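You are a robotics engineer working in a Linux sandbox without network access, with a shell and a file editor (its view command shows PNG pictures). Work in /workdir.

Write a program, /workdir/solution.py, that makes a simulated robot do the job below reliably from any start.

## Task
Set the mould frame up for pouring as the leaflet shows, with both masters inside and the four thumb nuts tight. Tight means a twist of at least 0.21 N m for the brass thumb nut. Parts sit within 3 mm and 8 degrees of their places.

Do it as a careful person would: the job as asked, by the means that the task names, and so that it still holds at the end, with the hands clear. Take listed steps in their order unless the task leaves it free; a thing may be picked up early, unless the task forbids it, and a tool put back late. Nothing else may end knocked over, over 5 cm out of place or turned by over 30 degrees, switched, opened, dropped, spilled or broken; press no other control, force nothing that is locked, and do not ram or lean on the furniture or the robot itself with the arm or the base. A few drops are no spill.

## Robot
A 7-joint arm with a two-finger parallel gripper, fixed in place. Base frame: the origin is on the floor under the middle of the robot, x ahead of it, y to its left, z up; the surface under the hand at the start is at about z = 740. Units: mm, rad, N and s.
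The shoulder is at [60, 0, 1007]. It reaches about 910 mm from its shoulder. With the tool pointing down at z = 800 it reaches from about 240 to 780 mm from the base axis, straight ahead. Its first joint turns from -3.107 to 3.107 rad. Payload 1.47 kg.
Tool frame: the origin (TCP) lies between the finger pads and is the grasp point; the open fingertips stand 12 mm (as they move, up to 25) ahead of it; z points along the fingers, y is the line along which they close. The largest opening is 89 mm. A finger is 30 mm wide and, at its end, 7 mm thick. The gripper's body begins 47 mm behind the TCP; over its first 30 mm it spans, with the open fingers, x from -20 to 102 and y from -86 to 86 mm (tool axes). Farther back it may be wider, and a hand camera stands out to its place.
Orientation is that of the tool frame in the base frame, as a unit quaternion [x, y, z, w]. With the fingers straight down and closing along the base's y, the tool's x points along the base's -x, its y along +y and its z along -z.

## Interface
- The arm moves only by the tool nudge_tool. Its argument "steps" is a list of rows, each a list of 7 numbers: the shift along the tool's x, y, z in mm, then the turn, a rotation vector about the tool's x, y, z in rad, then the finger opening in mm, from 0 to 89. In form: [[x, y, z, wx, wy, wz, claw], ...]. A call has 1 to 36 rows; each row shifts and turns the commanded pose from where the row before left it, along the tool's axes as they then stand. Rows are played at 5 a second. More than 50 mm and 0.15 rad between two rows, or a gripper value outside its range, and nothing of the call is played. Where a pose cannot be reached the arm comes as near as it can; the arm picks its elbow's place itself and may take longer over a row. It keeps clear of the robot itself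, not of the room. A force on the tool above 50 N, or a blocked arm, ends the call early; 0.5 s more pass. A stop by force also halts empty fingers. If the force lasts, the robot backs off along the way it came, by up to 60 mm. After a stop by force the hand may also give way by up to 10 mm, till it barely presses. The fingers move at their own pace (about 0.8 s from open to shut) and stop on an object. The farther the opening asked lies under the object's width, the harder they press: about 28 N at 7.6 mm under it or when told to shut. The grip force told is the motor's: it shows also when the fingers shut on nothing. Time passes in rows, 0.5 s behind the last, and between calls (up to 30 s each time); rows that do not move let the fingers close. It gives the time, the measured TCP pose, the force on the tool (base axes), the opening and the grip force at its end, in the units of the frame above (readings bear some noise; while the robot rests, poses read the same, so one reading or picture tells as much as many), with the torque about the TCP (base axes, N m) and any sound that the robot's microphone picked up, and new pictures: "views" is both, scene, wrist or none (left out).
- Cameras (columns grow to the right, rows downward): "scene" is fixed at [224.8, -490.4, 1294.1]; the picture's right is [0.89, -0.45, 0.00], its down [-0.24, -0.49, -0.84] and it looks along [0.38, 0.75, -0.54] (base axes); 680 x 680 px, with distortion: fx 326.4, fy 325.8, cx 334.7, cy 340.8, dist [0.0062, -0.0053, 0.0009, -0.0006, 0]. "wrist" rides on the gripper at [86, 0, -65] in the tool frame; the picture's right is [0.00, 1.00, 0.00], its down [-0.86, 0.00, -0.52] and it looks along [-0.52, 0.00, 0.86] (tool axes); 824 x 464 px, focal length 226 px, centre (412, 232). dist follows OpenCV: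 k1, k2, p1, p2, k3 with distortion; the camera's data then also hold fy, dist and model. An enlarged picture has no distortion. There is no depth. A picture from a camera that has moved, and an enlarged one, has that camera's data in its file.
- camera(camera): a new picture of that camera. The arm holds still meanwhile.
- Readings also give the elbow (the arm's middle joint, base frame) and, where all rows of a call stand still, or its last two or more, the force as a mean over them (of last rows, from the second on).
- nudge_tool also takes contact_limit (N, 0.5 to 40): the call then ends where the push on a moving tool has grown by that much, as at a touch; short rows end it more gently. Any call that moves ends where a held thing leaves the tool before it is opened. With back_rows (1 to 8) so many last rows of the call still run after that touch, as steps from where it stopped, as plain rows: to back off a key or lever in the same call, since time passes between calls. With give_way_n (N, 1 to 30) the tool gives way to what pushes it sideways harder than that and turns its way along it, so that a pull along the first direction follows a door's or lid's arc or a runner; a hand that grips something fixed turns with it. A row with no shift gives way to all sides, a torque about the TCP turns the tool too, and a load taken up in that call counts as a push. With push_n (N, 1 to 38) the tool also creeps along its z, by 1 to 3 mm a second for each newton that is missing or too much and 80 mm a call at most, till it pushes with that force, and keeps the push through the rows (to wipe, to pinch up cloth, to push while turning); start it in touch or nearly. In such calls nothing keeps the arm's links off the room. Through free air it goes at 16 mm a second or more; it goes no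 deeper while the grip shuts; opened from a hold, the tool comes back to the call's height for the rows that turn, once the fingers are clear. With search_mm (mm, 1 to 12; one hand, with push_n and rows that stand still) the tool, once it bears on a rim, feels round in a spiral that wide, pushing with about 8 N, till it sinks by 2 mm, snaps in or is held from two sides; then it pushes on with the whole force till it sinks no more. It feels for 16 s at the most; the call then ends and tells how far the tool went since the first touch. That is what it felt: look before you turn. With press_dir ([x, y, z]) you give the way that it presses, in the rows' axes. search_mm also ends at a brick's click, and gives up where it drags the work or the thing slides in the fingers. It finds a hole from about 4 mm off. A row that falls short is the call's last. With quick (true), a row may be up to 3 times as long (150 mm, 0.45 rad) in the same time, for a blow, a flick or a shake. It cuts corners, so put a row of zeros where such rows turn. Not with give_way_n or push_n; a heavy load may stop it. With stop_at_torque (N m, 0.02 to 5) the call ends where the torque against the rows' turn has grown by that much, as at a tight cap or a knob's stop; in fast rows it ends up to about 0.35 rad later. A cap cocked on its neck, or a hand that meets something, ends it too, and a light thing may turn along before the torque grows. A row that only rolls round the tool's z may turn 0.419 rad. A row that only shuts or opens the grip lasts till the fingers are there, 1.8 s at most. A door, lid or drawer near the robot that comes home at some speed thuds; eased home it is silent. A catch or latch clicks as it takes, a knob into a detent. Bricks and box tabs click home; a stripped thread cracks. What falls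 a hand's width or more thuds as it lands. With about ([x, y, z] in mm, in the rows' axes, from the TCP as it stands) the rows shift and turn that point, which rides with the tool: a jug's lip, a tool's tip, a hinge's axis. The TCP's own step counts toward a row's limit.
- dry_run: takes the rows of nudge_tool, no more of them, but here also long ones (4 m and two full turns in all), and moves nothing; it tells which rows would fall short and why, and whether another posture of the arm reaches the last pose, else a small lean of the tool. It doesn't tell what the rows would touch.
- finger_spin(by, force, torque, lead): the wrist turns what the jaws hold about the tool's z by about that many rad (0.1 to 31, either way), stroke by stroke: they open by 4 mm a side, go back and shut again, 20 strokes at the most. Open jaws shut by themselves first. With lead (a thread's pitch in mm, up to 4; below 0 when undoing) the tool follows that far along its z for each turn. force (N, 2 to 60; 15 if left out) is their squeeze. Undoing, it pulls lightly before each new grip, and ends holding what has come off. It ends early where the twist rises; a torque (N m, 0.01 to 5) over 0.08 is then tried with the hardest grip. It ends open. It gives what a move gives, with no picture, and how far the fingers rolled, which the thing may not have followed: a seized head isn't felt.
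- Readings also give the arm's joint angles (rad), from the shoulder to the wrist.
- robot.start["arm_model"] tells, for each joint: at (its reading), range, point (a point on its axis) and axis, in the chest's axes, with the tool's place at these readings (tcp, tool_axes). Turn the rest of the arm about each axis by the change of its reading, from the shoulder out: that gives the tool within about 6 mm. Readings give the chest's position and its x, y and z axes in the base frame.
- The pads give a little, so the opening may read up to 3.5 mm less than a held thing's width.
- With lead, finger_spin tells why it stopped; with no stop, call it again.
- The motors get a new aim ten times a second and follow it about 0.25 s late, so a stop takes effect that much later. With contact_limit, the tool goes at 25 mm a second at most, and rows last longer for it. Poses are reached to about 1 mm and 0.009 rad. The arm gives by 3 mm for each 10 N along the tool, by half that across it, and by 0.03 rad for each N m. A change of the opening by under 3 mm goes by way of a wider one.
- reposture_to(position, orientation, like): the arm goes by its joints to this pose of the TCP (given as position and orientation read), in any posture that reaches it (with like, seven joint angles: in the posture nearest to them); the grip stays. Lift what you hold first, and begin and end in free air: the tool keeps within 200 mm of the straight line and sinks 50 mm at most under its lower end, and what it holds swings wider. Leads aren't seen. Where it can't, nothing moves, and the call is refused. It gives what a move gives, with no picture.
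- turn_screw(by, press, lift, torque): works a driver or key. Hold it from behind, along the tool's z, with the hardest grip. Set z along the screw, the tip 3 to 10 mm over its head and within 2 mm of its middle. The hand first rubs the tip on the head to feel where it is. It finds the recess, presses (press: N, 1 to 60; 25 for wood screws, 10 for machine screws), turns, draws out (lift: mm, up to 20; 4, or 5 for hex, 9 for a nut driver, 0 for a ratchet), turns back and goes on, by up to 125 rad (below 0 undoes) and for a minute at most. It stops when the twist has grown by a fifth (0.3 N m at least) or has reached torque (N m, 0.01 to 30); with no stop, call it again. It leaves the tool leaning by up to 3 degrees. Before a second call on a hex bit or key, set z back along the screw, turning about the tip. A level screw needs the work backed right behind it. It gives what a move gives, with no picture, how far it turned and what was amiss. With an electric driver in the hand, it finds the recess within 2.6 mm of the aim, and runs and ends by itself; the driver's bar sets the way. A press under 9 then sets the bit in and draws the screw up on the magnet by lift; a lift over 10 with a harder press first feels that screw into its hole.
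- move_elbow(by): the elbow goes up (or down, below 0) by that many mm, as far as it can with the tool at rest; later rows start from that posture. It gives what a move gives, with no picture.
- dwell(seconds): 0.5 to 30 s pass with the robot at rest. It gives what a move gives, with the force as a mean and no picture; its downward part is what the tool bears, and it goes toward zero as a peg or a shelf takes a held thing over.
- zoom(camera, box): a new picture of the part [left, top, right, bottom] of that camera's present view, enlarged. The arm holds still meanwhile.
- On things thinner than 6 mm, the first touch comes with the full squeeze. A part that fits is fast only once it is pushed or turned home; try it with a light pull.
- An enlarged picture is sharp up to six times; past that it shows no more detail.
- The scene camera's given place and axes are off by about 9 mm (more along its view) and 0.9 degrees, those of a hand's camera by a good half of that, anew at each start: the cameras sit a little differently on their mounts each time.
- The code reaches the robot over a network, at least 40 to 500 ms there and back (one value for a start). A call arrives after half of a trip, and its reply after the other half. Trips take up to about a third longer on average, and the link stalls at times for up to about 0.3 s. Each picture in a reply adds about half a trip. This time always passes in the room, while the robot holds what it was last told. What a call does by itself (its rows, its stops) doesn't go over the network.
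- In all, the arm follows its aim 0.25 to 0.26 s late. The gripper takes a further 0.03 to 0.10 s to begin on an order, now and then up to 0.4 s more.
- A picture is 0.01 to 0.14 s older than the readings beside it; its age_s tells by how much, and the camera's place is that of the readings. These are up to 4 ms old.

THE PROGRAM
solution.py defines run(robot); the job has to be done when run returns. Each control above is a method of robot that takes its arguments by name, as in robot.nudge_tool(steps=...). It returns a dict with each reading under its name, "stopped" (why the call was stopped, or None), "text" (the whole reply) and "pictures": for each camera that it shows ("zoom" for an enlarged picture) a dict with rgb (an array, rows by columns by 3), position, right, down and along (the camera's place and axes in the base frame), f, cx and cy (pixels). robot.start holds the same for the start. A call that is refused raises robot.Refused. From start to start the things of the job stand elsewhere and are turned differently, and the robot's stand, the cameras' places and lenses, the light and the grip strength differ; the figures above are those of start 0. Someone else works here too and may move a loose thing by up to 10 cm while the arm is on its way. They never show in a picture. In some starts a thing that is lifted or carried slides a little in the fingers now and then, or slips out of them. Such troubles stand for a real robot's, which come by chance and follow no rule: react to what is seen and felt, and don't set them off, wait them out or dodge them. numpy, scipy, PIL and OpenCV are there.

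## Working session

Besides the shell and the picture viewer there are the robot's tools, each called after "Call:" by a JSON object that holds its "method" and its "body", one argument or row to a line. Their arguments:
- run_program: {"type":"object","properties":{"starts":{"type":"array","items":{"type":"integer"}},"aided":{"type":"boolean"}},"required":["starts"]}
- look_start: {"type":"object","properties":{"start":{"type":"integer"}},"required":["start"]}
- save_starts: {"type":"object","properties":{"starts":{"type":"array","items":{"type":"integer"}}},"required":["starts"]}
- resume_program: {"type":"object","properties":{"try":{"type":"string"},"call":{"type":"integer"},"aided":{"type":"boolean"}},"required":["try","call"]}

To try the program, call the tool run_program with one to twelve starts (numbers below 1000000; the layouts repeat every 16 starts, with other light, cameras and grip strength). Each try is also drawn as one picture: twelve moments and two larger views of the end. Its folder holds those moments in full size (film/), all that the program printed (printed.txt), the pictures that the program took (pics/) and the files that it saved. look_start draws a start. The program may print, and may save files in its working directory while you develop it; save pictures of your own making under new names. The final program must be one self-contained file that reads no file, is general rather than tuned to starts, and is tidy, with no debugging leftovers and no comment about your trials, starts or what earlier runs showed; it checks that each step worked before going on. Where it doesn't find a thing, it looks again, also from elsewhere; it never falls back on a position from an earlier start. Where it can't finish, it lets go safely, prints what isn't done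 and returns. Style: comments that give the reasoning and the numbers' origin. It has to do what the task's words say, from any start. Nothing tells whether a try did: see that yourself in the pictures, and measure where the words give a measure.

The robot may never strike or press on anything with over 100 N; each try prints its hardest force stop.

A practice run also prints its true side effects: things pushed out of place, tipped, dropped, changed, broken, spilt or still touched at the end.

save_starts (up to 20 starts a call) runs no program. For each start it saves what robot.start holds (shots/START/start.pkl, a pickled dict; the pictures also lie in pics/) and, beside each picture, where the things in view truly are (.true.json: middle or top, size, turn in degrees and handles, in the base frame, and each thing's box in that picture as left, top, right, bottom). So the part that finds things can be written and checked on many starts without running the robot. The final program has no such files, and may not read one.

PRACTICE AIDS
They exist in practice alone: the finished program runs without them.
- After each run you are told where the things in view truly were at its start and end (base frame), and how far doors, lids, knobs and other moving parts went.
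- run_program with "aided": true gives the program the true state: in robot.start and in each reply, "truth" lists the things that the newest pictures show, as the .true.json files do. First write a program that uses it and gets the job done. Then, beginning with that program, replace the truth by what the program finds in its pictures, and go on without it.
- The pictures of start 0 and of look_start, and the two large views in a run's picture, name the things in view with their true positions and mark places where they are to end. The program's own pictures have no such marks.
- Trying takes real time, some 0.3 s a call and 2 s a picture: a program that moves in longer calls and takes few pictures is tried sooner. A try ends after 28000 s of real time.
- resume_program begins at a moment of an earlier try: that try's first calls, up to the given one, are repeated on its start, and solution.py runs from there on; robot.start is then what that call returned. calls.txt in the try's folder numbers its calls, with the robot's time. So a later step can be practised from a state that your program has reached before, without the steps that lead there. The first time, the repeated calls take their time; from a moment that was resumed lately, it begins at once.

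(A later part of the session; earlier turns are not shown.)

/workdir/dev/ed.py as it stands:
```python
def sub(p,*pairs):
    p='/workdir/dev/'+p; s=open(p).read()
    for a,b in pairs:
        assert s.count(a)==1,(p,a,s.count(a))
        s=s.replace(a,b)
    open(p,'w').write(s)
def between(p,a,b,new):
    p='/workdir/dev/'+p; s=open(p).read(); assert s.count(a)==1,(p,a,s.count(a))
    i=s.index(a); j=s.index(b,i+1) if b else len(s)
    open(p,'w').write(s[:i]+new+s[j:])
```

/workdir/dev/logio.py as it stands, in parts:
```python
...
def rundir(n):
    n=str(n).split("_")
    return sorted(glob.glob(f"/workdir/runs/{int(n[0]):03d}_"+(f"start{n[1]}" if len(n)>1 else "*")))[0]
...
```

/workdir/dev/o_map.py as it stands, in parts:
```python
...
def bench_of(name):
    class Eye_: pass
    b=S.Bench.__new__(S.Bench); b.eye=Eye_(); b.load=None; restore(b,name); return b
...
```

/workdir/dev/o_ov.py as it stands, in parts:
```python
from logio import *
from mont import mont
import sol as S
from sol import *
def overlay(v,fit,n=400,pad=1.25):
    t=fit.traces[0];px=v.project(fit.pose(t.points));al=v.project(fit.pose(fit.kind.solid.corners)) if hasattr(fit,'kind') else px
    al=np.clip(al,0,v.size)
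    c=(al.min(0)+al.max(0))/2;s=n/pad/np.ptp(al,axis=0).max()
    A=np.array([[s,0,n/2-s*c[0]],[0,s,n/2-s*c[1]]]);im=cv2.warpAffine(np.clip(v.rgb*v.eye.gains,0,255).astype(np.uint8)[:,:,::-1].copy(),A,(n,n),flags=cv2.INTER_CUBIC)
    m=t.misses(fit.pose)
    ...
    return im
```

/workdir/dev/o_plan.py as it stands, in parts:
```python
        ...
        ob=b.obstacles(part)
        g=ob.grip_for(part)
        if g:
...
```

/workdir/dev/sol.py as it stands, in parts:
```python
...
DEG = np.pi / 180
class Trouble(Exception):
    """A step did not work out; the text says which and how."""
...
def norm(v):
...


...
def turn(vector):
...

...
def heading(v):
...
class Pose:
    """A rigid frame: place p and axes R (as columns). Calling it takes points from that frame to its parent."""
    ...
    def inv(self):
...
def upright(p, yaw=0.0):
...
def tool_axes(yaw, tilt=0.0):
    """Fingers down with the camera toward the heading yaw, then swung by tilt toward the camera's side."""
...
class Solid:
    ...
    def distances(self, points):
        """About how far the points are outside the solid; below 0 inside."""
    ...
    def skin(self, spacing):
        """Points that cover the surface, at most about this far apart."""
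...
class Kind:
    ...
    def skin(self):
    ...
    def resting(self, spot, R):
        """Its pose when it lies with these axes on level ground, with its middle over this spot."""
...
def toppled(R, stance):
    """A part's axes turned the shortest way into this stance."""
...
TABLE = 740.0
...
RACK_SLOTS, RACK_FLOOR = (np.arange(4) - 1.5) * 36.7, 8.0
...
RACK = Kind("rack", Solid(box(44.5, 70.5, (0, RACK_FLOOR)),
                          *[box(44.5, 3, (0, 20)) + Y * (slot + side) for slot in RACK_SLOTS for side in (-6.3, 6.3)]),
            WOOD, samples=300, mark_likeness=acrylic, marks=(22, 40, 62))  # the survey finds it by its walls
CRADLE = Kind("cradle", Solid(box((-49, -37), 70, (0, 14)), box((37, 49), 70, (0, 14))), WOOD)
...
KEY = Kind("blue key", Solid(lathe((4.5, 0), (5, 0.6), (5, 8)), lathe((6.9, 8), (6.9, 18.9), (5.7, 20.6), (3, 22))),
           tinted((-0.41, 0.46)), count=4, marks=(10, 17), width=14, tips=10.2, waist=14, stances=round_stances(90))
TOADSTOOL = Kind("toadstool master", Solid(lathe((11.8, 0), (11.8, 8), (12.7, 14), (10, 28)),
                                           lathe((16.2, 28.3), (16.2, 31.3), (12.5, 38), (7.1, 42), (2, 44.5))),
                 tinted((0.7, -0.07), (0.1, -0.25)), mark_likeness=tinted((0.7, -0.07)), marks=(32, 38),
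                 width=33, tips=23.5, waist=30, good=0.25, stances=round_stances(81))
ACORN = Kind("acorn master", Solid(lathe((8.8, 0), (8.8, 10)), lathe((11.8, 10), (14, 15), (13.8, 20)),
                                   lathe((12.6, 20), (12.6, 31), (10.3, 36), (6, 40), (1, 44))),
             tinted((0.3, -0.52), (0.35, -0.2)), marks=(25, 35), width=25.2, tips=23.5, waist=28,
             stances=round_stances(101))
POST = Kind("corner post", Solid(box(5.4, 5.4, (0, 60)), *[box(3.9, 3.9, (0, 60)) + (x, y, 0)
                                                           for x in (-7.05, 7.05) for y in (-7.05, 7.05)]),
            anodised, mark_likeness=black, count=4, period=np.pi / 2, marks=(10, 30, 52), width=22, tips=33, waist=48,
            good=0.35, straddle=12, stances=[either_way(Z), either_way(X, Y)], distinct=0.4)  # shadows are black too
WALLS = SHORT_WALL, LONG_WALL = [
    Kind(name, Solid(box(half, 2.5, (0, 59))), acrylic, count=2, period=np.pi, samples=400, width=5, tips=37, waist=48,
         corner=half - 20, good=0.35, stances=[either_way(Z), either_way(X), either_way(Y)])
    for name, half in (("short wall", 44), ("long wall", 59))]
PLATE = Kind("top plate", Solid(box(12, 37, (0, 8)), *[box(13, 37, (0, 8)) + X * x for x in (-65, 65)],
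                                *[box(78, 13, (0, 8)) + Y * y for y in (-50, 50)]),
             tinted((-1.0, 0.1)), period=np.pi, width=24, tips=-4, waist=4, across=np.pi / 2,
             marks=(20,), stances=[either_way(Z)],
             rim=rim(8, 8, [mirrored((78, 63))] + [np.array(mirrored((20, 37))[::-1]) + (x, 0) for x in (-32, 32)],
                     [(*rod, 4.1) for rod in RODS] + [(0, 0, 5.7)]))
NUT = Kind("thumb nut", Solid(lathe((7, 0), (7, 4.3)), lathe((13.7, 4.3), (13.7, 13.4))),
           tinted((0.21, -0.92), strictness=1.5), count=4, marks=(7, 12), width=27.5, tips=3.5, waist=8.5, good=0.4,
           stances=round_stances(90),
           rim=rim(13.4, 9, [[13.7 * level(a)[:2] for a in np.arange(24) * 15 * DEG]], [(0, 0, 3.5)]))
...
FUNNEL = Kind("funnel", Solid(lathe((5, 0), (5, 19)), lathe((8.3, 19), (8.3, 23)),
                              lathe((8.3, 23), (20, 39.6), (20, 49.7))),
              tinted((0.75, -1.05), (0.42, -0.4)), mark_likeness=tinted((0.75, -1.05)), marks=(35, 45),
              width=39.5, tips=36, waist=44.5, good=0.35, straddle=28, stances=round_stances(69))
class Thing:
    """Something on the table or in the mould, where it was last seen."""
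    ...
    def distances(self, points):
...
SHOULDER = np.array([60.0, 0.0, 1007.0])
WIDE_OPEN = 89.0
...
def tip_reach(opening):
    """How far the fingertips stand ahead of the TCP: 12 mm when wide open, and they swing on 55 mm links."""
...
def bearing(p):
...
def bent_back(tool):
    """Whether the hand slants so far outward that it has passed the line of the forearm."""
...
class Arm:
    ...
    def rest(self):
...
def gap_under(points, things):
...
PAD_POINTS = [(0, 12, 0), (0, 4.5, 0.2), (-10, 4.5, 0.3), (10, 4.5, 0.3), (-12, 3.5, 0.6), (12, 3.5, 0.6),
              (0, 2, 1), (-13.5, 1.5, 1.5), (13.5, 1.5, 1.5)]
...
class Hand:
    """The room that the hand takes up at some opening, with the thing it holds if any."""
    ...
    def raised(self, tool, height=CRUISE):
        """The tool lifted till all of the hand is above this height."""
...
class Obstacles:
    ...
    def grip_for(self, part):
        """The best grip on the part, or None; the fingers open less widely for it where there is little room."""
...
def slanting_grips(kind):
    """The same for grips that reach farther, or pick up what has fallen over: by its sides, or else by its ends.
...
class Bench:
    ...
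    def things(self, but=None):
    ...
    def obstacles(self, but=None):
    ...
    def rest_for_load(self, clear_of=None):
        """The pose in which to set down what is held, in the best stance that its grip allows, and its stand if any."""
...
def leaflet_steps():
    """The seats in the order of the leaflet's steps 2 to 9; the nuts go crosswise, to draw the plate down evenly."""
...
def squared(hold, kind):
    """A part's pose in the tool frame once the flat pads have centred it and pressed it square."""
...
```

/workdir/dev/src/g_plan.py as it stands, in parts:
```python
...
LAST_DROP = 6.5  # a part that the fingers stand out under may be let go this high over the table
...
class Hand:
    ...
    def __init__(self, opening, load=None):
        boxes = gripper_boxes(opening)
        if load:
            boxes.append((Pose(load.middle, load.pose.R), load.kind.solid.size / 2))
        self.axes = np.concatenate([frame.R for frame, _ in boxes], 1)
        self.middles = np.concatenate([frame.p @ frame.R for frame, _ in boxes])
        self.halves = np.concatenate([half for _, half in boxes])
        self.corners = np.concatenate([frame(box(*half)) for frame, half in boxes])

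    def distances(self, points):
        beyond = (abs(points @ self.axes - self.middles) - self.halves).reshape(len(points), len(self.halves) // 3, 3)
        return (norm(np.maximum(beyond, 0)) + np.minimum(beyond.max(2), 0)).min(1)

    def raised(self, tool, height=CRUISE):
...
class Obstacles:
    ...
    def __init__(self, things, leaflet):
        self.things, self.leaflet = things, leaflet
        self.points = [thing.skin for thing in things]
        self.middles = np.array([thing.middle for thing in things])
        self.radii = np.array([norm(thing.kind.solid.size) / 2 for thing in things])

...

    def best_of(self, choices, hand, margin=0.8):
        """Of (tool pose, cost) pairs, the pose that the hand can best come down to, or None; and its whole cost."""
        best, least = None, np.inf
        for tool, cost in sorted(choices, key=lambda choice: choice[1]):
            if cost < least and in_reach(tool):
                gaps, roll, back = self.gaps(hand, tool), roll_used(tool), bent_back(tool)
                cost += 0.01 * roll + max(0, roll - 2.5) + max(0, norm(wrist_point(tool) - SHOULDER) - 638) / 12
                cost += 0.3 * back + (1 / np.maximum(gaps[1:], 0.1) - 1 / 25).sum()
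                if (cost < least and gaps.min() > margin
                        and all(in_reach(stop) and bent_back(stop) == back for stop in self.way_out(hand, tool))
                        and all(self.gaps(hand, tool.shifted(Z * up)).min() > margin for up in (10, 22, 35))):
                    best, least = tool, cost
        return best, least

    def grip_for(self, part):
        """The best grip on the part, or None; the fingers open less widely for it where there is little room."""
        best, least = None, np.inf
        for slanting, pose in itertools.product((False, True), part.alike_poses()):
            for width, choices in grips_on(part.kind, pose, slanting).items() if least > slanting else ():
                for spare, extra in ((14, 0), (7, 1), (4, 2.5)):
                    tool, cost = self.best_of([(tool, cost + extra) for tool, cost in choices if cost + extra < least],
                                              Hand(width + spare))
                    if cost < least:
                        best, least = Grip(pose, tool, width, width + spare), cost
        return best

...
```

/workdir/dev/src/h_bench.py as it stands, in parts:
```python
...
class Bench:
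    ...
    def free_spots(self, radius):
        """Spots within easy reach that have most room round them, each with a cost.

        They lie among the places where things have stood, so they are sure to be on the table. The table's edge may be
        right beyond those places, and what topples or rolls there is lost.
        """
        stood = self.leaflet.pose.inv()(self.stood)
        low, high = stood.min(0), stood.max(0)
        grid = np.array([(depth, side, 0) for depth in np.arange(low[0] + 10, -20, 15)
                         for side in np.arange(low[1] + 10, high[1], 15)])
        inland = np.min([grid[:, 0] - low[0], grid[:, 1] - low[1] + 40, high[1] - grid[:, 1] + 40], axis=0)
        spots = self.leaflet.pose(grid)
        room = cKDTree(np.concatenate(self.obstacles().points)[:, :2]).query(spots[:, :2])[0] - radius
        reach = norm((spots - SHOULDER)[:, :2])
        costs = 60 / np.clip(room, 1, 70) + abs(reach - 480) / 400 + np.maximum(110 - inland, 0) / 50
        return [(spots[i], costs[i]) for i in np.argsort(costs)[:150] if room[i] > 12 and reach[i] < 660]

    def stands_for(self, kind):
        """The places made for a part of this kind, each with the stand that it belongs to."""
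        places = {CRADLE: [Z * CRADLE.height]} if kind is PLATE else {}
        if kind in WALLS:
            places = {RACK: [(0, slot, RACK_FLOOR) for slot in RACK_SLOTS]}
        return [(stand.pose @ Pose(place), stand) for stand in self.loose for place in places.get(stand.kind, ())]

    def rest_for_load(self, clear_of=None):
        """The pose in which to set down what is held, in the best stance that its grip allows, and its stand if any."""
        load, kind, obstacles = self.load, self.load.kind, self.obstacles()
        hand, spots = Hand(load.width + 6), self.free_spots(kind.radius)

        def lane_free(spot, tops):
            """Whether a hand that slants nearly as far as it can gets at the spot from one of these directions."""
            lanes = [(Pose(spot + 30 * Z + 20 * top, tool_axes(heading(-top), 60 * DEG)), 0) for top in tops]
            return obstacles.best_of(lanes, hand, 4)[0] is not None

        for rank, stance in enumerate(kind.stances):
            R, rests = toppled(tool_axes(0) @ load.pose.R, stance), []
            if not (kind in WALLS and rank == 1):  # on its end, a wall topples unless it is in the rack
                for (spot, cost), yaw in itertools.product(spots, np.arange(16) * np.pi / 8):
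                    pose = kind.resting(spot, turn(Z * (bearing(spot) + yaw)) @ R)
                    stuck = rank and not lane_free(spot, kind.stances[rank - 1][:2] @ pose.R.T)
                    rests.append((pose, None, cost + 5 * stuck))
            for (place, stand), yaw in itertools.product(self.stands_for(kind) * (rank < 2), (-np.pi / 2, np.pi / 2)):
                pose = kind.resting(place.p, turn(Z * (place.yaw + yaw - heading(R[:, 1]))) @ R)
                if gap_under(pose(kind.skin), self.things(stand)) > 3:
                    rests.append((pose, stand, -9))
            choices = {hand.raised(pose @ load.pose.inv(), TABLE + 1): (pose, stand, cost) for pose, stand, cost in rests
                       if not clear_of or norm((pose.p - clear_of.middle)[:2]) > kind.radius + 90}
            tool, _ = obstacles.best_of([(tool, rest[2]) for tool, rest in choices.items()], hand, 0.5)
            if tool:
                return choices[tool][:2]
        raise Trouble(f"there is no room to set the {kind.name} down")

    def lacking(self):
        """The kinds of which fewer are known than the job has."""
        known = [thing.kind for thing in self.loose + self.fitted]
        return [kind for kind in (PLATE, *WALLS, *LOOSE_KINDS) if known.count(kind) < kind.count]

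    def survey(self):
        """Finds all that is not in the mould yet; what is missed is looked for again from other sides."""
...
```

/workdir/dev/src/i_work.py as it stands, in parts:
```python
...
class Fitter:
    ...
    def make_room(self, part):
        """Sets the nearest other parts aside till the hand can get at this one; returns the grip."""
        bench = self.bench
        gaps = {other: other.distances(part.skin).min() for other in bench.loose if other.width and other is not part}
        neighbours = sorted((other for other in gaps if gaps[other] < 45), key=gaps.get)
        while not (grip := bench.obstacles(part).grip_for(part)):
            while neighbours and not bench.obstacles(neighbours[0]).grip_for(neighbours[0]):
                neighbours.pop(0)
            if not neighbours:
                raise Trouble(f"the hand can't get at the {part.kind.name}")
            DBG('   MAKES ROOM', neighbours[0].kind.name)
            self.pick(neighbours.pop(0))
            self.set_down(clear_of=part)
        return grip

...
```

```bash
cd /workdir/dev && cat > o_chain.py <<'E'
"""o_chain.py seed n run...: random fallen poses; plans the regrips till the part is held straight"""
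from survio import *
from o_map import bench_of
import time
S.DBG=lambda *a:None
def chain(b,part):
    out=[]; kind=part.kind
    for k in range(7):
        t=time.time(); g=b.obstacles(part).grip_for(part); t1=time.time()
        if not g: return out+['NO GRIP']
        b.loose.remove(part); part.pose,part.width=squared(g.tool.inv()@g.pose,kind),g.width; b.load=part
        out.append(f"[l{g.pose.lean/DEG:.0f} t{180-g.tool.lean/DEG:.0f}{'B'*bent_back(g.tool)} w{g.width:.0f}+{g.opening-g.width:.0f} {t1-t:.0f}s")
        if np.pi-part.pose.lean<(1.1 if kind is FUNNEL else 0.1): return out+['OK']
        try: pose,stand=b.rest_for_load()
        except Trouble as e: return out+['NO REST']
        tool=pose@part.pose.inv(); drop=Hand(part.width).raised(tool,TABLE).p[2]-tool.p[2]
        out.append(f"-> l{pose.lean/DEG:.0f} t{180-tool.lean/DEG:.0f}{'B'*bent_back(tool)}{'R'*bool(stand)} d{drop:.0f} {time.time()-t1:.0f}s]")
        part=Thing(kind,pose,True); b.loose.append(part); b.load=None
    return out+['LOOP']
if __name__=='__main__':
  rng=np.random.default_rng(int(sys.argv[1]))
  only=os.environ.get('K')
  for run in sys.argv[3:]:
    for rep in range(int(sys.argv[2])):
        b=bench_of(rundir(run).split('/')[-1]+'/cal.pkl'); b.stood=b.stood[:-2]; seats=leaflet_steps()
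        i=rng.choice([i for i,s in enumerate(seats) if not only or any(o in s.kind.name for o in only.split(','))])
        for seat in seats[:i+1]:
            part=min([t for t in b.loose if t.kind is seat.kind],key=lambda t:norm(t.middle-SHOULDER)); b.loose.remove(part)
            if seat is not seats[i]: b.fitted.append(Thing(seat.kind,b.base.pose@seat.pose))
        kind=part.kind
        rank=rng.choice(range(1,len(kind.stances)),p=[[1],[.75,.25] if kind not in WALLS else [0,1]][len(kind.stances)-2]) if kind is not PLATE else 0
        R=toppled(Rot.random(random_state=rng.integers(1e9)).as_matrix(),kind.stances[rank])
        for _ in range(300):
            spot=part.pose.p+rng.random()*(b.base.pose.p-part.pose.p)+rng.normal(0,40,3); spot[2]=TABLE
            pose=kind.resting(spot,R)
            gap=min(t.distances(pose(kind.skin)).min() for t in b.things())
            if gap>1: break
        part=Thing(kind,pose,True); b.loose.append(part)
        print(run,kind.name[:6],f'r{norm((spot-SHOULDER)[:2]):.0f} gap{gap:.0f}',*chain(b,part),flush=True)
E
export OMP_NUM_THREADS=1; (timeout 570 python3 o_chain.py 1 4 26_16 26_17 26_18 26_19 26_20 > /tmp/a.txt 2>&1 & timeout 570 python3 o_chain.py 2 4 18_8 21_9 26_26 21_11 19_14 > /tmp/b.txt 2>&1; wait); cat /tmp/a.txt /tmp/b.txt
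```

```text
Traceback (most recent call last):
  File "/workdir/dev/o_chain.py", line 39, in <module>
    print(run,kind.name[:6],f'r{norm((spot-SHOULDER)[:2]):.0f} gap{gap:.0f}',*chain(b,part),flush=True)
                                                                              ~~~~~^^^^^^^^
  File "/workdir/dev/o_chain.py", line 12, in chain
    out.append(f"[l{g.pose.lean/DEG:.0f} t{180-g.tool.lean/DEG:.0f}{'B'*bent_back(g.tool)} w{g.width:.0f}+{g.opening-g.width:.0f} {t1-t:.0f}s")
                                                                    ~~~^~~~~~~~~~~~~~~~~~
TypeError: can't multiply sequence by non-int of type 'numpy.bool'
Traceback (most recent call last):
  File "/workdir/dev/o_chain.py", line 39, in <module>
    print(run,kind.name[:6],f'r{norm((spot-SHOULDER)[:2]):.0f} gap{gap:.0f}',*chain(b,part),flush=True)
                                                                              ~~~~~^^^^^^^^
  File "/workdir/dev/o_chain.py", line 12, in chain
    out.append(f"[l{g.pose.lean/DEG:.0f} t{180-g.tool.lean/DEG:.0f}{'B'*bent_back(g.tool)} w{g.width:.0f}+{g.opening-g.width:.0f} {t1-t:.0f}s")
                                                                    ~~~^~~~~~~~~~~~~~~~~~
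TypeError: can't multiply sequence by non-int of type 'numpy.bool'
```

```bash
cd /workdir/dev && sed -i "s/'B'\*bent_back(\([a-z.]*\))/'B'*int(bent_back(\1))/g" o_chain.py; export OMP_NUM_THREADS=1; (timeout 570 python3 o_chain.py 1 4 26_16 26_17 26_18 26_19 26_20 > /tmp/a.txt 2>&1 & timeout 570 python3 o_chain.py 2 4 18_8 21_9 26_26 21_11 19_14 > /tmp/b.txt 2>&1; wait); cat /tmp/a.txt /tmp/b.txt
```

```text
26_16 corner r532 gap26 [l90 t62 w22+14 2s -> l0 t28 d0 0s] [l0 t0 w22+14 0s OK
26_16 toadst r329 gap11 [l81 t13 w33+14 31s -> l0 t68 d0 0s] [l0 t0 w33+14 0s OK
26_16 funnel r334 gap33 [l69 t38 w40+14 12s OK
26_16 acorn  r308 gap5 [l101 t16 w44+14 33s -> l101 t11 d0 20s] [l101 t65 w25+14 0s -> l0 t36 d0 0s] [l0 t0 w25+14 0s OK
26_17 blue k r696 gap34 [l90 t0 w14+14 0s -> l90 t0 d0 30s] [l90 t62 w14+14 0s -> l0 t28 d2 0s] [l0 t0 w14+14 0s OK
26_17 acorn  r358 gap37 [l180 t62 w25+14 3s -> l101 t17 d0 18s] [l101 t43B w25+14 4s -> l0 t62 d0 0s] [l0 t0 w25+14 0s OK
26_17 long w r526 gap-5 NO GRIP
26_17 thumb  r522 gap90 [l90 t62B w28+14 0s -> l0 t28 d3 0s] [l0 t0 w28+14 0s OK
26_18 corner r308 gap66 [l90 t36 w22+14 0s -> l0 t54 d0 1s] [l0 t0 w22+14 0s OK
26_18 thumb  r616 gap2 [l90 t16 w28+14 8s -> l90 t15 d0 26s] [l90 t54 w28+14 0s -> l0 t36 d4 0s] [l0 t0 w28+14 0s OK
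26_18 long w r506 gap-4 NO GRIP
26_18 thumb  r456 gap15 [l180 t54 w28+14 12s -> l90 t36 d5 23s] [l90 t62B w28+14 0s -> l0 t28 d3 0s] [l0 t0 w28+14 0s OK
26_19 thumb  r317 gap78 [l90 t36 w28+14 0s -> l0 t54 d5 3s] [l0 t0 w28+14 0s OK
18_8 thumb  r672 gap47 [l90 t0 w28+14 1s -> l90 t0 d0 30s] [l90 t62 w28+14 0s -> l0 t28 d3 0s] [l0 t0 w28+14 0s OK
18_8 thumb  r556 gap25 [l90 t0 w28+14 3s -> l90 t0 d0 31s] [l90 t62B w28+14 0s -> l0 t28 d3 0s] [l0 t0 w28+14 0s OK
18_8 corner r495 gap13 [l90 t45 w22+14 2s -> l0 t45 d0 0s] [l0 t0 w22+14 0s OK
18_8 corner r426 gap7 [l90 t45B w22+14 0s -> l0 t45 d0 0s] [l0 t0 w22+14 0s OK
21_9 corner r372 gap4 [l90 t0 w60+14 9s -> l90 t0 d0 45s] [l90 t62 w22+14 0s -> l0 t28 d0 0s] [l0 t0 w22+14 0s OK
21_9 blue k r203 gap147 [l180 t36 w14+14 1s -> l90 t54 d16 21s] [l90 t54 w14+14 0s -> l0 t36 d5 1s] [l0 t0 w14+14 0s OK
21_9 long w r450 gap-5 NO GRIP
21_9 short  r349 gap5 [l90 t36 w59+14 3s -> l90 t36 d0 21s] [l90 t62 w59+14 0s -> l90 t28R d0 0s] [l90 t62 w5+14 0s -> l0 t28R d0 0s] [l0 t0 w5+14 0s OK
26_26 long w r476 gap-5 NO GRIP
26_26 corner r387 gap12 [l90 t36 w22+14 1s -> l0 t54 d0 0s] [l0 t0 w22+14 0s OK
26_26 corner r350 gap24 [l90 t36 w22+14 0s -> l0 t54 d0 0s] [l0 t0 w22+14 0s OK
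26_26 blue k r631 gap40 [l90 t0 w14+14 1s -> l90 t0 d0 27s] [l90 t62 w14+14 0s -> l0 t28 d2 0s] [l0 t0 w14+14 0s OK
21_11 blue k r600 gap23 [l90 t3 w22+14 10s -> l90 t0 d0 25s] [l90 t62 w14+14 0s -> l0 t28 d2 1s] [l0 t0 w14+14 1s OK
21_11 toadst r389 gap4 [l81 t27 w33+14 13s -> l0 t54 d0 1s] [l0 t0 w33+14 0s OK
21_11 top pl r447 gap-7 NO GRIP
21_11 acorn  r339 gap31 [l101 t39 w25+14 1s -> l0 t62 d0 2s] [l0 t0 w25+14 1s OK
```

```bash
cd /workdir/dev && python3 - <<'E'
from ed import *
sub('src/g_plan.py',
('''    def best_of(self, choices, hand, margin=0.8):
        """Of (tool pose, cost) pairs, the pose that the hand can best come down to, or None; and its whole cost."""
''','''    def best_of(self, choices, hand, margin=0.8, surcharge=lambda tool: 0):
        """Of (tool pose, cost) pairs, the pose that the hand can best come down to, or None; and its whole cost.

        surcharge gives a further cost that is too slow to work out for all of them.
        """
'''),
('''                    best, least = tool, cost
        return best, least
''','''                    best, least = min((best, least), (tool, cost + surcharge(tool)), key=lambda choice: choice[1])
        return best, least
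'''))
between('src/h_bench.py','    def rest_for_load','    def lacking','''    def rest_for_load(self, clear_of=None):
        """The pose in which to set down what is held, in the best stance that its grip allows, and its stand if any."""
        load, kind, obstacles = self.load, self.load.kind, self.obstacles()
        hand, spots = Hand(load.width + 6), self.free_spots(kind.radius)

        def dead_end(tool):
            """A cost if a hand that slants nearly as far as it can couldn't get at the part to raise it further."""
            pose = tool @ load.pose
            tops = [top for top in kind.stances[rank - 1] @ pose.R.T if abs(top[2]) < 0.5]
            lanes = [(Pose(pose(kind.solid.middle) + 20 * (top + Z), tool_axes(heading(-top), 60 * DEG)), 0)
                     for top in tops[::len(tops) // 12 + 1]]
            return 5 * (rank > 0 and obstacles.best_of(lanes, hand, 4)[0] is None)

        for rank, stance in enumerate(kind.stances):
            R = toppled(tool_axes(0) @ load.pose.R, stance)
            rests = [(kind.resting(spot, turn(Z * (bearing(spot) + yaw)) @ R), None, cost)
                     for (spot, cost), yaw in itertools.product(spots, np.arange(16) * np.pi / 8)
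                     if not (kind in WALLS and rank == 1)]  # on its end, a wall topples unless it is in the rack
            for (place, stand), yaw in itertools.product(self.stands_for(kind) * (rank < 2), (-np.pi / 2, np.pi / 2)):
                pose = kind.resting(place.p, turn(Z * (place.yaw + yaw - heading(R[:, 1]))) @ R)
                if gap_under(pose(kind.skin), self.things(stand)) > 3:
                    rests.append((pose, stand, -9))
            choices = {}
            for pose, stand, cost in rests:
                tool = hand.raised(pose @ load.pose.inv(), TABLE + 1)
                if (tool(load.pose.p)[2] < pose.p[2] + LAST_DROP + 2
                        and not (clear_of and norm((pose.p - clear_of.middle)[:2]) < kind.radius + 90)):
                    choices[tool] = pose, stand, cost
            tool, _ = obstacles.best_of([(tool, rest[2]) for tool, rest in choices.items()], hand, 0.5, dead_end)
            if tool:
                return choices[tool][:2]
        raise Trouble(f"there is no room to set the {kind.name} down")

''')
sub('o_chain.py',('for _ in range(300):','for k in range(300):'),('rng.normal(0,40,3)','rng.normal(0,40+k,3)'),("gap=min(t.distances(pose(kind.skin)).min() for t in b.things())","gap=min([t.distances(pose(kind.skin[::3])).min() for t in b.things() if norm((t.middle-spot)[:2])<t.kind.radius+kind.radius+50]+[50])"))
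E
./build.sh; export OMP_NUM_THREADS=1; (K=wall,plate timeout 400 python3 o_chain.py 1 3 26_16 26_17 26_18 26_19 26_20 > /tmp/a.txt 2>&1 & timeout 400 python3 o_chain.py 3 4 21_12 21_15 19_13 28_39 19_14 > /tmp/b.txt 2>&1; wait); cat /tmp/a.txt /tmp/b.txt
```

```text
2136 solution.py
26_16 long w r543 gap50 [l90 t54 w59+14 4s -> l90 t54 d0 10s] [l90 t62 w59+14 0s -> l90 t28R d0 1s] [l90 t62 w5+14 0s -> l0 t28R d0 0s] [l0 t0 w5+14 0s OK
26_16 short  r377 gap46 [l90 t36 w59+14 2s -> l90 t36 d0 30s] [l90 t54 w59+14 0s -> l90 t54 d0 22s] [l90 t62 w59+14 0s -> l90 t28R d0 0s] [l90 t62 w5+14 1s -> l0 t28R d0 1s] [l0 t0 w5+14 0s OK
26_16 short  r258 gap50 [l90 t36 w59+14 0s -> l90 t36 d0 32s] [l90 t54 w59+14 0s -> l90 t54 d0 20s] [l90 t62 w59+14 0s -> l90 t28R d0 0s] [l90 t62 w5+14 0s -> l0 t28R d0 0s] [l0 t0 w5+14 0s OK
26_17 short  r320 gap31 [l90 t0 w59+14 0s -> l90 t0 d0 21s] [l90 t36 w59+14 0s -> l90 t54BR d0 0s] [l90 t62 w5+14 0s -> l0 t28R d0 0s] [l0 t0 w5+14 0s OK
26_17 short  r342 gap4 [l90 t36 w59+14 0s -> l90 t54BR d0 0s] [l90 t62 w5+14 0s -> l0 t28R d0 0s] [l0 t0 w5+14 0s OK
26_17 short  r345 gap5 [l90 t36 w59+14 0s -> l90 t54BR d0 0s] [l90 t62 w5+14 0s -> l0 t28R d0 0s] [l0 t0 w5+14 0s OK
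26_18 long w r329 gap35 [l90 t36 w59+14 0s -> l90 t36 d0 7s] [l90 t36 w59+14 0s -> l90 t36 d0 7s] [l90 t36 w59+14 0s -> l90 t36 d0 7s] [l90 t36 w59+14 0s -> l90 t36 d0 8s] [l90 t36 w59+14 0s -> l90 t36 d0 7s] [l90 t36 w59+14 0s -> l90 t36 d0 7s] [l90 t36 w59+14 0s -> l90 t36 d0 7s] LOOP
26_18 short  r388 gap2 [l90 t0 w59+14 2s -> l90 t0 d0 11s] [l90 t54 w59+14 0s -> l90 t36R d0 0s] [l90 t62 w5+14 1s -> l0 t28R d0 0s] [l0 t0 w5+14 0s OK
26_18 long w r232 gap28 [l90 t36 w59+14 0s -> l90 t36 d0 7s] [l90 t36 w59+14 0s -> l90 t36 d0 6s] [l90 t36 w59+14 0s -> l90 t36 d0 6s] [l90 t36 w59+14 0s -> l90 t36 d0 6s] [l90 t36 w59+14 0s -> l90 t36 d0 6s] [l90 t36 w59+14 0s -> l90 t36 d0 6s] [l90 t36 w59+14 0s -> l90 t36 d0 6s] LOOP
26_19 short  r313 gap11 [l90 t36 w59+14 0s -> l90 t36 d0 39s] [l90 t62B w59+14 0s -> l90 t28R d0 0s] [l90 t62 w5+14 0s -> l0 t28R d0 0s] [l0 t0 w5+14 0s OK
26_19 short  r309 gap2 [l90 t45 w59+14 0s -> l90 t45R d0 0s] [l90 t62 w5+14 1s -> l0 t28R d0 0s] [l0 t0 w5+14 0s OK
26_19 top pl r417 gap8 [l0 t0 w24+14 1s OK
26_20 long w r272 gap4 NO GRIP
21_12 thumb  r496 gap12 [l90 t27 w13+14 39s -> l90 t0 d0 0s] [l90 t62B w28+14 0s -> l0 t28 d3 0s] [l0 t0 w28+14 0s OK
21_12 thumb  r733 gap50 [l90 t36 w28+14 0s -> l0 t54 d5 1s] [l0 t0 w28+14 0s OK
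21_12 short  r386 gap2 [l90 t36 w59+14 3s -> l90 t36 d0 42s] [l90 t62 w59+14 0s -> l90 t28R d0 0s] [l90 t62 w5+14 0s -> l0 t28R d0 0s] [l0 t0 w5+14 0s OK
21_12 funnel r820 gap50 [l180 t62 w40+14 6s -> l180 t62 d0 2s] [l180 t0 w40+14 1s -> l180 t0 d0 0s] [l180 t0 w40+14 0s -> l180 t0 d0 0s] [l180 t0 w40+14 0s -> l180 t0 d0 1s] [l180 t0 w40+14 0s -> l180 t0 d0 0s] [l180 t0 w40+14 0s -> l180 t0 d0 0s] [l180 t0 w40+14 0s -> l180 t0 d0 1s] LOOP
```

```bash
cd /workdir/dev && export OMP_NUM_THREADS=1; cat > o_tmp.py <<'E'
import faulthandler,sys,runpy,cProfile,pstats,signal
sys.argv=['o_chain.py','3','4','21_12','21_15']
def h(*a): raise KeyboardInterrupt
signal.signal(signal.SIGALRM,h); signal.alarm(260)
pr=cProfile.Profile(); pr.enable()
try: runpy.run_path('o_chain.py',run_name='__main__')
except KeyboardInterrupt:
    import traceback; traceback.print_exc(limit=-6)
pr.disable(); pstats.Stats(pr).sort_stats('cumtime').print_stats('sol.py',14)
E
timeout 400 python3 o_tmp.py 2>&1 | cut -c1-150 | tail -45
```

```text
21_12 short  r386 gap2 [l90 t36 w59+14 3s -> l90 t36 d0 43s] [l90 t62 w59+14 0s -> l90 t28R d0 0s] [l90 t62 w5+14 0s -> l0 t28R d0 0s] [l0 t0 w5+14 0s
21_12 funnel r820 gap50 [l180 t62 w40+14 6s -> l180 t62 d0 1s] [l180 t0 w40+14 1s -> l180 t0 d0 0s] [l180 t0 w40+14 0s -> l180 t0 d0 0s] [l180 t0 w40+
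Traceback (most recent call last):
  File "/workdir/dev/sol.py", line 1565, in dead_end
    return 5 * (rank > 0 and obstacles.best_of(lanes, hand, 4)[0] is None)
                             ~~~~~~~~~~~~~~~~~^^^^^^^^^^^^^^^^
  File "/workdir/dev/sol.py", line 1244, in best_of
    gaps, roll, back = self.gaps(hand, tool), roll_used(tool), bent_back(tool)
                       ~~~~~~~~~^^^^^^^^^^^^
  File "/workdir/dev/sol.py", line 1220, in gaps
    gaps.append(norm(points - np.clip(points @ along, 0, 250)[:, None] * along).min() - 55)
                ~~~~^^^^^^^^^^^^^^^^^^^^^^^^^^^^^^^^^^^^^^^^^^^^^^^^^^^^^^^^^^^
  File "/workdir/dev/sol.py", line 33, in norm
    return np.linalg.norm(v, axis=-1)
           ~~~~~~~~~~~~~~^^^^^^^^^^^^
  File "/workdir/dev/o_tmp.py", line 3, in h
    def h(*a): raise KeyboardInterrupt
               ^^^^^^^^^^^^^^^^^^^^^^^
KeyboardInterrupt
         31515766 function calls (31494720 primitive calls) in 260.005 seconds

   Ordered by: cumulative time
   List reduced from 2594 to 96 due to restriction <'sol.py'>
   List reduced from 96 to 14 due to restriction <14>

   ncalls  tottime  percall  cumtime  percall filename:lineno(function)
 4849/283    0.558    0.000  246.214    0.870 /workdir/dev/sol.py:1236(best_of)
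    28879   16.781    0.001  217.739    0.008 /workdir/dev/sol.py:1210(gaps)
       16    0.509    0.032  194.757   12.172 /workdir/dev/sol.py:1554(rest_for_load)
   119671   20.839    0.000  184.313    0.002 /workdir/dev/sol.py:1192(distances)
    18641    0.127    0.000   70.030    0.004 /workdir/dev/sol.py:1249(<genexpr>)
       19    0.115    0.006   63.419    3.338 /workdir/dev/sol.py:1253(grip_for)
   741704    0.935    0.000   63.146    0.000 /workdir/dev/sol.py:32(norm)
     4575    0.149    0.000   47.856    0.010 /workdir/dev/sol.py:1559(dead_end)
    98775    1.757    0.000   18.516    0.000 /workdir/dev/sol.py:459(wrist_angles)
    31405    0.117    0.000   16.379    0.001 /workdir/dev/sol.py:476(roll_used)
   131228    1.978    0.000   15.960    0.000 /workdir/dev/sol.py:444(roll_and_swing)
    31923    0.178    0.000   15.325    0.000 /workdir/dev/sol.py:481(in_reach)
    49098    0.079    0.000    9.265    0.000 /workdir/dev/sol.py:471(bent_back)
       41    0.473    0.012    6.040    0.147 /workdir/dev/sol.py:1315(grips_on)
```

```bash
cd /workdir/dev && python3 - <<'E'
from ed import *
sub('src/g_plan.py',
('''        self.axes = np.concatenate([frame.R for frame, _ in boxes], 1)
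        self.middles = np.concatenate([frame.p @ frame.R for frame, _ in boxes])
        self.halves = np.concatenate([half for _, half in boxes])
''','''        self.axes = np.float32([frame.R for frame, _ in boxes]).transpose(2, 0, 1).copy()
        self.middles = np.float32([frame.p @ frame.R for frame, _ in boxes]).T[..., None].copy()
        self.halves = np.float32([half for _, half in boxes]).T[..., None].copy()
'''),
('''        beyond = (abs(points @ self.axes - self.middles) - self.halves).reshape(len(points), len(self.halves) // 3, 3)
        return (norm(np.maximum(beyond, 0)) + np.minimum(beyond.max(2), 0)).min(1)
''','''        beyond = abs(self.axes @ np.float32(points.T) - self.middles) - self.halves  # by axis, box and point
        return np.sqrt((np.maximum(beyond, 0) ** 2).sum(0).min(0))
'''),
('''        self.points = [thing.skin for thing in things]
''','''        self.points = [np.asfortranarray(thing.skin) for thing in things]
'''),
('''    def grip_for(self, part):
        """The best grip on the part, or None; the fingers open less widely for it where there is little room."""
''','''    def grip_for(self, part, surcharge):
        """The best grip on the part, or None; the fingers open less widely for it where there is little room.

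        surcharge gives a further cost for the part's pose in the tool frame.
        """
'''),
('''                                              Hand(width + spare))
''','''                                              Hand(width + spare), 0.8, lambda tool: surcharge(tool.inv() @ pose))
'''))
between('src/h_bench.py','    def stands_for','    def rest_for_load','''    def rests_on_stands(self, part, R):
        """The free places made for a part that is to have these axes but for a turn: pose, stand and cost of each."""
        kind, rests = part.kind, []
        places = {RACK: [(0, slot, RACK_FLOOR) for slot in RACK_SLOTS if kind in WALLS],
                  CRADLE: [Z * CRADLE.height] * (kind is PLATE)}
        for stand in self.loose:
            for place, yaw in itertools.product(places.get(stand.kind, ()), (-np.pi / 2, np.pi / 2)):
                pose = kind.resting(stand.pose(place), turn(Z * (stand.pose.yaw + yaw - heading(R[:, 1]))) @ R)
                if gap_under(pose(kind.skin), [thing for thing in self.things(part) if thing is not stand]) > 3:
                    rests.append((pose, stand, -9))
        return rests

    def grip_for(self, part):
        obstacles, hand = self.obstacles(part), Hand(min(part.kind.height + 6, WIDE_OPEN))

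        def dead_end(hold):
            """A cost if a wall that is held like this, by its edges, can't be stood on its end in the rack."""
            if part.kind not in WALLS or abs(hold.R[1, 2]) < 0.7:
                return 0
            rests = self.rests_on_stands(part, toppled(tool_axes(0) @ hold.R, part.kind.stances[1]))
            return 5 * (not obstacles.best_of([(pose @ hold.inv(), 0) for pose, _, _ in rests], hand, 2)[0])

        return obstacles.grip_for(part, dead_end)

''')
sub('src/h_bench.py',
('''            for (place, stand), yaw in itertools.product(self.stands_for(kind) * (rank < 2), (-np.pi / 2, np.pi / 2)):
                pose = kind.resting(place.p, turn(Z * (place.yaw + yaw - heading(R[:, 1]))) @ R)
                if gap_under(pose(kind.skin), self.things(stand)) > 3:
                    rests.append((pose, stand, -9))
            choices = {}
            for pose, stand, cost in rests:
''','''            choices = {}
            for pose, stand, cost in rests + self.rests_on_stands(load, R) * (rank < 2):
'''),
('np.arange(low[0] + 10, -20, 15)','np.arange(low[0] + 10, -20, 20)'),('np.arange(low[1] + 10, high[1], 15)','np.arange(low[1] + 10, high[1], 20)'),('[:150]','[:90]'))
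s=open('src/i_work.py').read()
s=s.replace('bench.obstacles(part).grip_for(part)','bench.grip_for(part)').replace('bench.obstacles(neighbours[0]).grip_for(neighbours[0])','bench.grip_for(neighbours[0])')
open('src/i_work.py','w').write(s)
sub('o_chain.py',('b.obstacles(part).grip_for(part)','b.grip_for(part)'))
sub('o_plan.py',('ob.grip_for(part)','b.grip_for(part)'))
E
./build.sh; export OMP_NUM_THREADS=1; (K=wall,plate timeout 400 python3 o_chain.py 1 3 26_16 26_17 26_18 26_19 26_20 26_21 26_22 28_39 > /tmp/a.txt 2>&1 & timeout 400 python3 o_chain.py 4 4 21_15 19_13 28_39 19_14 26_22 > /tmp/b.txt 2>&1; wait); cat /tmp/a.txt /tmp/b.txt
```

```text
2152 solution.py
26_16 long w r543 gap50 [l90 t62 w59+14 2s -> l90 t28R d0 1s] [l90 t62 w5+14 0s -> l0 t28R d0 0s] [l0 t0 w5+14 0s OK
26_16 short  r377 gap46 [l90 t36 w59+14 13s -> l90 t36 d0 6s] [l90 t54 w59+14 1s -> l90 t36R d0 0s] [l90 t62 w5+14 0s -> l0 t28R d0 0s] [l0 t0 w5+14 0s OK
26_16 short  r258 gap50 [l90 t36 w59+14 34s -> l90 t36 d0 6s] [l90 t54 w59+14 1s -> l90 t36R d0 0s] [l90 t62 w5+14 0s -> l0 t28R d0 0s] [l0 t0 w5+14 0s OK
26_17 short  r320 gap31 [l90 t0 w59+14 11s -> l90 t0 d0 4s] [l90 t54 w59+14 1s -> l90 t36R d0 0s] [l90 t62 w5+14 0s -> l0 t28R d0 0s] [l0 t0 w5+14 0s OK
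26_17 short  r342 gap4 [l90 t36 w59+14 0s -> l90 t54BR d0 0s] [l90 t62 w5+14 0s -> l0 t28R d0 0s] [l0 t0 w5+14 0s OK
26_17 short  r345 gap5 [l90 t36 w59+14 1s -> l90 t54BR d0 0s] [l90 t62 w5+14 0s -> l0 t28R d0 0s] [l0 t0 w5+14 0s OK
26_18 long w r329 gap35 [l90 t36 w59+14 20s -> l90 t36 d0 2s] [l90 t36 w59+14 1s -> l90 t54R d0 1s] [l90 t54 w5+14 0s -> l0 t36R d0 0s] [l0 t0 w5+14 0s OK
26_18 short  r388 gap2 [l90 t0 w59+14 4s -> l90 t0 d0 2s] [l90 t22 w59+14 12s -> l90 t22 d0 2s] [l90 t36 w59+14 22s -> l90 t36 d0 3s] [l90 t36 w59+14 3s -> l90 t54R d0 0s] [l90 t62 w5+14 0s -> l0 t28R d0 0s] [l0 t0 w5+14 0s OK
26_18 long w r232 gap28 [l90 t36 w59+14 13s -> l90 t36 d0 2s] [l90 t36 w59+14 1s -> l90 t54R d0 0s] [l90 t62 w5+14 0s -> l0 t28R d0 0s] [l0 t0 w5+14 0s OK
26_19 short  r313 gap11 [l90 t36 w59+14 33s -> l90 t36 d0 9s] [l90 t62B w59+14 0s -> l90 t28R d0 0s] [l90 t62 w5+14 0s -> l0 t28R d0 0s] [l0 t0 w5+14 0s OK
26_19 short  r309 gap2 [l90 t28 w59+14 1s -> l90 t62BR d0 0s] [l90 t62 w5+14 0s -> l0 t28R d0 0s] [l0 t0 w5+14 0s OK
26_19 top pl r417 gap8 [l0 t0 w24+14 0s OK
26_20 long w r272 gap4 NO GRIP
26_20 short  r303 gap34 [l90 t36 w59+14 23s -> l90 t36 d0 4s] [l90 t36 w59+14 13s -> l90 t36 d0 4s] [l90 t36 w59+14 13s -> l90 t36 d0 4s] [l90 t36 w59+14 13s -> l90 t36 d0 4s] [l90 t36 w59+14 13s -> l90 t36 d0 4s] [l90 t36 w59+14 13s -> l90 t36 d0 4s] [l90 t36 w59+14 13s -> l90 t36 d0 4s] LOOP
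26_20 top pl r280 gap29 [l0 t0 w24+14 0s OK
26_21 long w r567 gap7 [l90 t22 w59+14 1s -> l90 t68BR d0 0s] [l90 t62 w5+14 0s -> l0 t28R d0 0s] [l0 t0 w5+14 0s OK
26_21 short  r435 gap10 [l90 t54B w59+14 1s -> l90 t36R d0 0s] [l90 t62 w5+14 0s -> l0 t28R d0 0s] [l0 t0 w5+14 0s OK
26_21 long w r423 gap4 [l90 t54B w59+14 6s -> l90 t54 d0 3s] [l90 t28 w59+14 4s -> l90 t62BR d0 1s] [l90 t62 w5+14 0s -> l0 t28R d0 0s] [l0 t0 w5+14 0s OK
26_22 short  r265 gap45 [l90 t36 w59+14 1s -> l90 t54R d0 0s] [l90 t62 w5+14 0s -> l0 t28R d0 0s] [l0 t0 w5+14 0s OK
26_22 short  r314 gap13 [l90 t0 w59+14 11s -> l90 t0 d0 7s] [l90 t54B w59+14 1s -> l90 t36R d0 0s] [l90 t62 w5+14 0s -> l0 t28R d0 0s] [l0 t0 w5+14 0s OK
26_22 top pl r287 gap2 [l0 t0 w24+14 0s OK
28_39 long w r336 gap49 [l90 t36 w59+14 2s -> l90 t54BR d0 0s] [l90 t62 w5+14 0s -> l0 t28R d0 0s] [l0 t0 w5+14 0s OK
21_15 top pl r189 gap50 [l0 t20 w24+14 1s -> l0 t20R d0 0s] [l0 t0 w24+14 0s OK
21_15 thumb  r378 gap16 [l90 t0 w28+14 0s -> l90 t0 d0 0s] [l90 t54 w28+14 0s -> l0 t36 d4 0s] [l0 t0 w28+14 0s OK
21_15 corner r506 gap5 NO GRIP
21_15 thumb  r397 gap20 [l90 t12 w28+14 1s -> l90 t0 d0 0s] [l90 t54B w28+14 0s -> l0 t36 d4 0s] [l0 t0 w28+14 0s OK
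19_13 corner r361 gap22 [l90 t0 w22+14 0s -> l90 t0 d0 0s] [l90 t62 w22+14 0s -> l0 t28 d0 0s] [l0 t0 w22+14 0s OK
19_13 toadst r283 gap32 [l180 t36 w33+14 1s -> l81 t63 d0 3s] [l81 t22 w33+14 4s -> l0 t68 d0 0s] [l0 t0 w33+14 0s OK
19_13 top pl r206 gap18 [l0 t12 w24+14 0s -> l0 t12R d0 0s] [l0 t0 w24+14 0s OK
19_13 thumb  r640 gap32 [l90 t9 w28+14 0s -> l90 t0 d0 0s] [l90 t62 w28+14 0s -> l0 t28 d3 0s] [l0 t0 w28+14 0s OK
28_39 long w r398 gap3 [l90 t62 w59+14 1s -> l90 t28R d0 1s] [l90 t62 w5+14 0s -> l0 t28R d0 0s] [l0 t0 w5+14 0s OK
28_39 thumb  r591 gap3 [l90 t54 w28+7 4s -> l0 t36 d2 0s] [l0 t0 w28+14 0s OK
28_39 thumb  r597 gap5 [l90 t33 w28+14 4s -> l90 t28 d0 0s] [l90 t62 w28+14 0s -> l0 t28 d3 0s] [l0 t0 w28+14 0s OK
28_39 long w r374 gap27 [l90 t62 w59+14 0s -> l90 t28R d0 0s] [l90 t62 w5+14 0s -> l0 t28R d0 0s] [l0 t0 w5+14 0s OK
19_14 blue k r508 gap8 [l90 t3 w22+14 7s -> l90 t0 d0 7s] [l90 t62 w14+14 0s -> l0 t28 d2 0s] [l0 t0 w14+14 0s OK
19_14 funnel r815 gap50 [l69 t34 w40+14 2s OK
19_14 thumb  r500 gap29 [l90 t62B w28+14 0s -> l0 t28 d3 0s] [l0 t0 w28+14 0s OK
19_14 short  r427 gap20 [l90 t36 w59+14 2s -> l90 t54BR d0 0s] [l90 t62 w5+14 0s -> l0 t28R d0 0s] [l0 t0 w5+14 0s OK
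26_22 thumb  r548 gap50 [l90 t36 w28+14 0s -> l0 t54 d5 0s] [l0 t0 w28+14 0s OK
26_22 short  r349 gap3 [l90 t54 w59+14 0s -> l90 t36R d0 0s] [l90 t62 w5+14 0s -> l0 t28R d0 0s] [l0 t0 w5+14 0s OK
26_22 blue k r510 gap28 [l180 t0 w14+14 2s -> l180 t0 d0 0s] [l180 t0 w14+14 0s -> l180 t0 d0 0s] [l180 t0 w14+14 0s -> l180 t0 d0 0s] [l180 t0 w14+14 0s -> l180 t0 d0 0s] [l180 t0 w14+14 0s -> l180 t0 d0 0s] [l180 t0 w14+14 0s -> l180 t0 d0 0s] [l180 t0 w14+14 0s -> l180 t0 d0 0s] LOOP
26_22 short  r451 gap18 [l90 t54B w59+14 1s -> l90 t36R d0 0s] [l90 t62 w5+14 0s -> l0 t28R d0 0s] [l0 t0 w5+14 0s OK
```

```bash
cd /workdir/dev && export OMP_NUM_THREADS=1; cat > o_tmp.py <<'E'
from sol import *
for kind in (KEY,NUT,FUNNEL,TOADSTOOL,ACORN,POST):
    d={}
    for g,w,c in slanting_grips(kind):
        if w==kind.width:
            t=round(np.arctan2(g.R[0,2],-g.R[2,2])/DEG); d[t]=min(d.get(t,99),round(float(c),1))
    print(kind.name,d)
E
python3 o_tmp.py
```

```text
blue key {-180: 9.0, -144: 10.5, -126: 6.6, -118: 6.2, -105: 5.7, -90: 5.0, -80: 5.5, -68: 6.0, -62: 6.2, -54: 6.6, -45: 2.9, -36: 2.3, -28: 2.0, -20: 1.7, -12: 1.4, 0: 1.0, 12: 1.4, 20: 1.7, 28: 2.0, 36: 2.3, 45: 2.6, 54: 3.1, 62: 3.2, 68: 3.4, 80: 5.5, 90: 5.0, 105: 5.7, 118: 6.2, 126: 6.6, 144: 7.2, 180: 9.0}
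thumb nut {-180: 9.2, -144: 10.6, -126: 6.3, -118: 6.0, -105: 5.5, -90: 5.0, -80: 5.3, -68: 5.8, -62: 6.0, -54: 6.3, -45: 4.1, -36: 2.5, -28: 2.2, -20: 1.9, -12: 1.6, 0: 1.0, 12: 1.6, 20: 1.9, 28: 2.2, 36: 2.5, 45: 2.8, 54: 3.2, 62: 3.5, 68: 3.7, 80: 5.3, 90: 5.0, 105: 5.5, 118: 6.0, 126: 6.3, 144: 7.1, 180: 9.2}
funnel {-180: 9.2, -144: 10.6, -126: 11.2, -118: 7.3, -105: 6.3, -90: 5.7, -80: 5.4, -68: 5.0, -62: 4.7, -54: 2.9, -45: 2.6, -36: 2.3, -28: 2.0, -20: 1.7, -12: 1.4, 0: 1.0, 12: 1.4, 20: 1.7, 28: 2.0, 36: 2.3, 45: 2.6, 54: 2.9, 62: 3.2, 68: 3.4, 80: 5.4, 90: 5.7, 105: 6.3, 118: 6.7, 126: 7.0, 144: 10.6, 180: 9.2}
toadstool master {-180: 9.0, -144: 10.3, -126: 6.9, -118: 6.3, -105: 5.8, -90: 5.3, -80: 5.0, -68: 5.5, -62: 5.7, -54: 3.5, -45: 2.6, -36: 2.3, -28: 2.0, -20: 1.7, -12: 1.4, 0: 1.0, 12: 1.4, 20: 1.7, 28: 2.0, 36: 2.3, 45: 2.6, 54: 2.9, 62: 3.2, 68: 3.4, 80: 5.0, 90: 5.3, 105: 5.8, 118: 6.3, 126: 6.6, 144: 7.2, 180: 9.0}
acorn master {-180: 9.0, -144: 6.8, -126: 5.9, -118: 5.6, -105: 5.1, -90: 5.4, -80: 5.7, -68: 6.2, -62: 6.6, -54: 4.4, -45: 2.6, -36: 2.3, -28: 2.0, -20: 1.7, -12: 1.4, 0: 1.0, 12: 1.4, 20: 1.7, 28: 2.0, 36: 2.3, 45: 2.6, 54: 2.9, 62: 3.2, 68: 3.4, 80: 5.7, 90: 5.4, 105: 5.1, 118: 5.6, 126: 5.9, 144: 6.7, 180: 9.0}
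corner post {-180: 1.0, -144: 2.5, -126: 3.1, -118: 3.4, -105: 5.5, -90: 5.0, -80: 5.3, -68: 6.0, -62: 3.5, -54: 2.9, -45: 2.6, -36: 2.3, -28: 2.0, -20: 1.7, -12: 1.4, 0: 1.0, 12: 1.4, 20: 1.7, 28: 2.0, 36: 2.3, 45: 2.6, 54: 2.9, 62: 3.2, 68: 3.4, 80: 5.3, 90: 5.0, 105: 5.5, 118: 6.2, 126: 6.5, 144: 2.5, 180: 1.0}
```

```bash
cd /workdir/dev && export OMP_NUM_THREADS=1; cat > o_tmp.py <<'E'
from sol import *
for kind in (KEY,FUNNEL):
  pose=kind.resting(Z*TABLE,turn(X*np.pi)); hand=Hand(kind.width+4)
  for tilt in (-144,-135,-126,-118,-112):
    out=[]
    for x,depth,c in PAD_POINTS:
        grip=upright((0,0,kind.waist))@Pose(R=tool_axes(0,tilt*DEG))@Pose((x,0,depth-tip_reach(kind.width)))
        st=kind.stances[1]; up=st[np.argmin(st@grip.R[:,2])]
        out.append((round((pose@grip)(hand.corners)[:,2].min()-TABLE),round((grip(hand.corners)@up).min()-(kind.solid.corners@up).min())))
    print(kind.name,tilt,round(np.arccos(-up@grip.R[:,2])/DEG),out)
E
python3 o_tmp.py
```

```text
blue key -144 54 [(-11, -42), (-5, -38), (-11, -30), (1, -46), (-11, -27), (3, -47), (-3, -36), (-10, -25), (6, -47)]
blue key -135 45 [(-11, -23), (-6, -18), (-13, -10), (1, -25), (-14, -8), (3, -25), (-4, -16), (-14, -6), (5, -25)]
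blue key -126 36 [(-12, -12), (-7, -6), (-15, 0), (1, -12), (-16, 2), (3, -12), (-6, -4), (-16, 4), (5, -11)]
blue key -118 28 [(-11, -11), (-8, -4), (-17, 0), (1, -9), (-18, 2), (3, -9), (-7, -2), (-18, 5), (6, -8)]
blue key -112 22 [(-11, -10), (-8, -3), (-17, 1), (1, -7), (-19, 2), (3, -7), (-7, -1), (-19, 5), (6, -5)]
funnel -144 75 [(-13, -68), (-7, -66), (-13, -57), (-1, -76), (-13, -55), (1, -78), (-5, -66), (-13, -53), (3, -79)]
funnel -135 66 [(-14, -53), (-9, -50), (-16, -40), (-2, -59), (-16, -38), (1, -60), (-7, -49), (-16, -36), (3, -61)]
funnel -126 57 [(-14, -35), (-10, -31), (-18, -23), (-2, -39), (-19, -20), (1, -41), (-8, -30), (-19, -18), (3, -41)]
funnel -118 49 [(-14, -18), (-10, -14), (-19, -6), (-2, -21), (-21, -4), (1, -22), (-9, -12), (-21, -1), (3, -22)]
funnel -112 43 [(-14, -5), (-11, 0), (-20, 7), (-2, -7), (-22, 9), (0, -7), (-10, 2), (-23, 11), (2, -7)]
```

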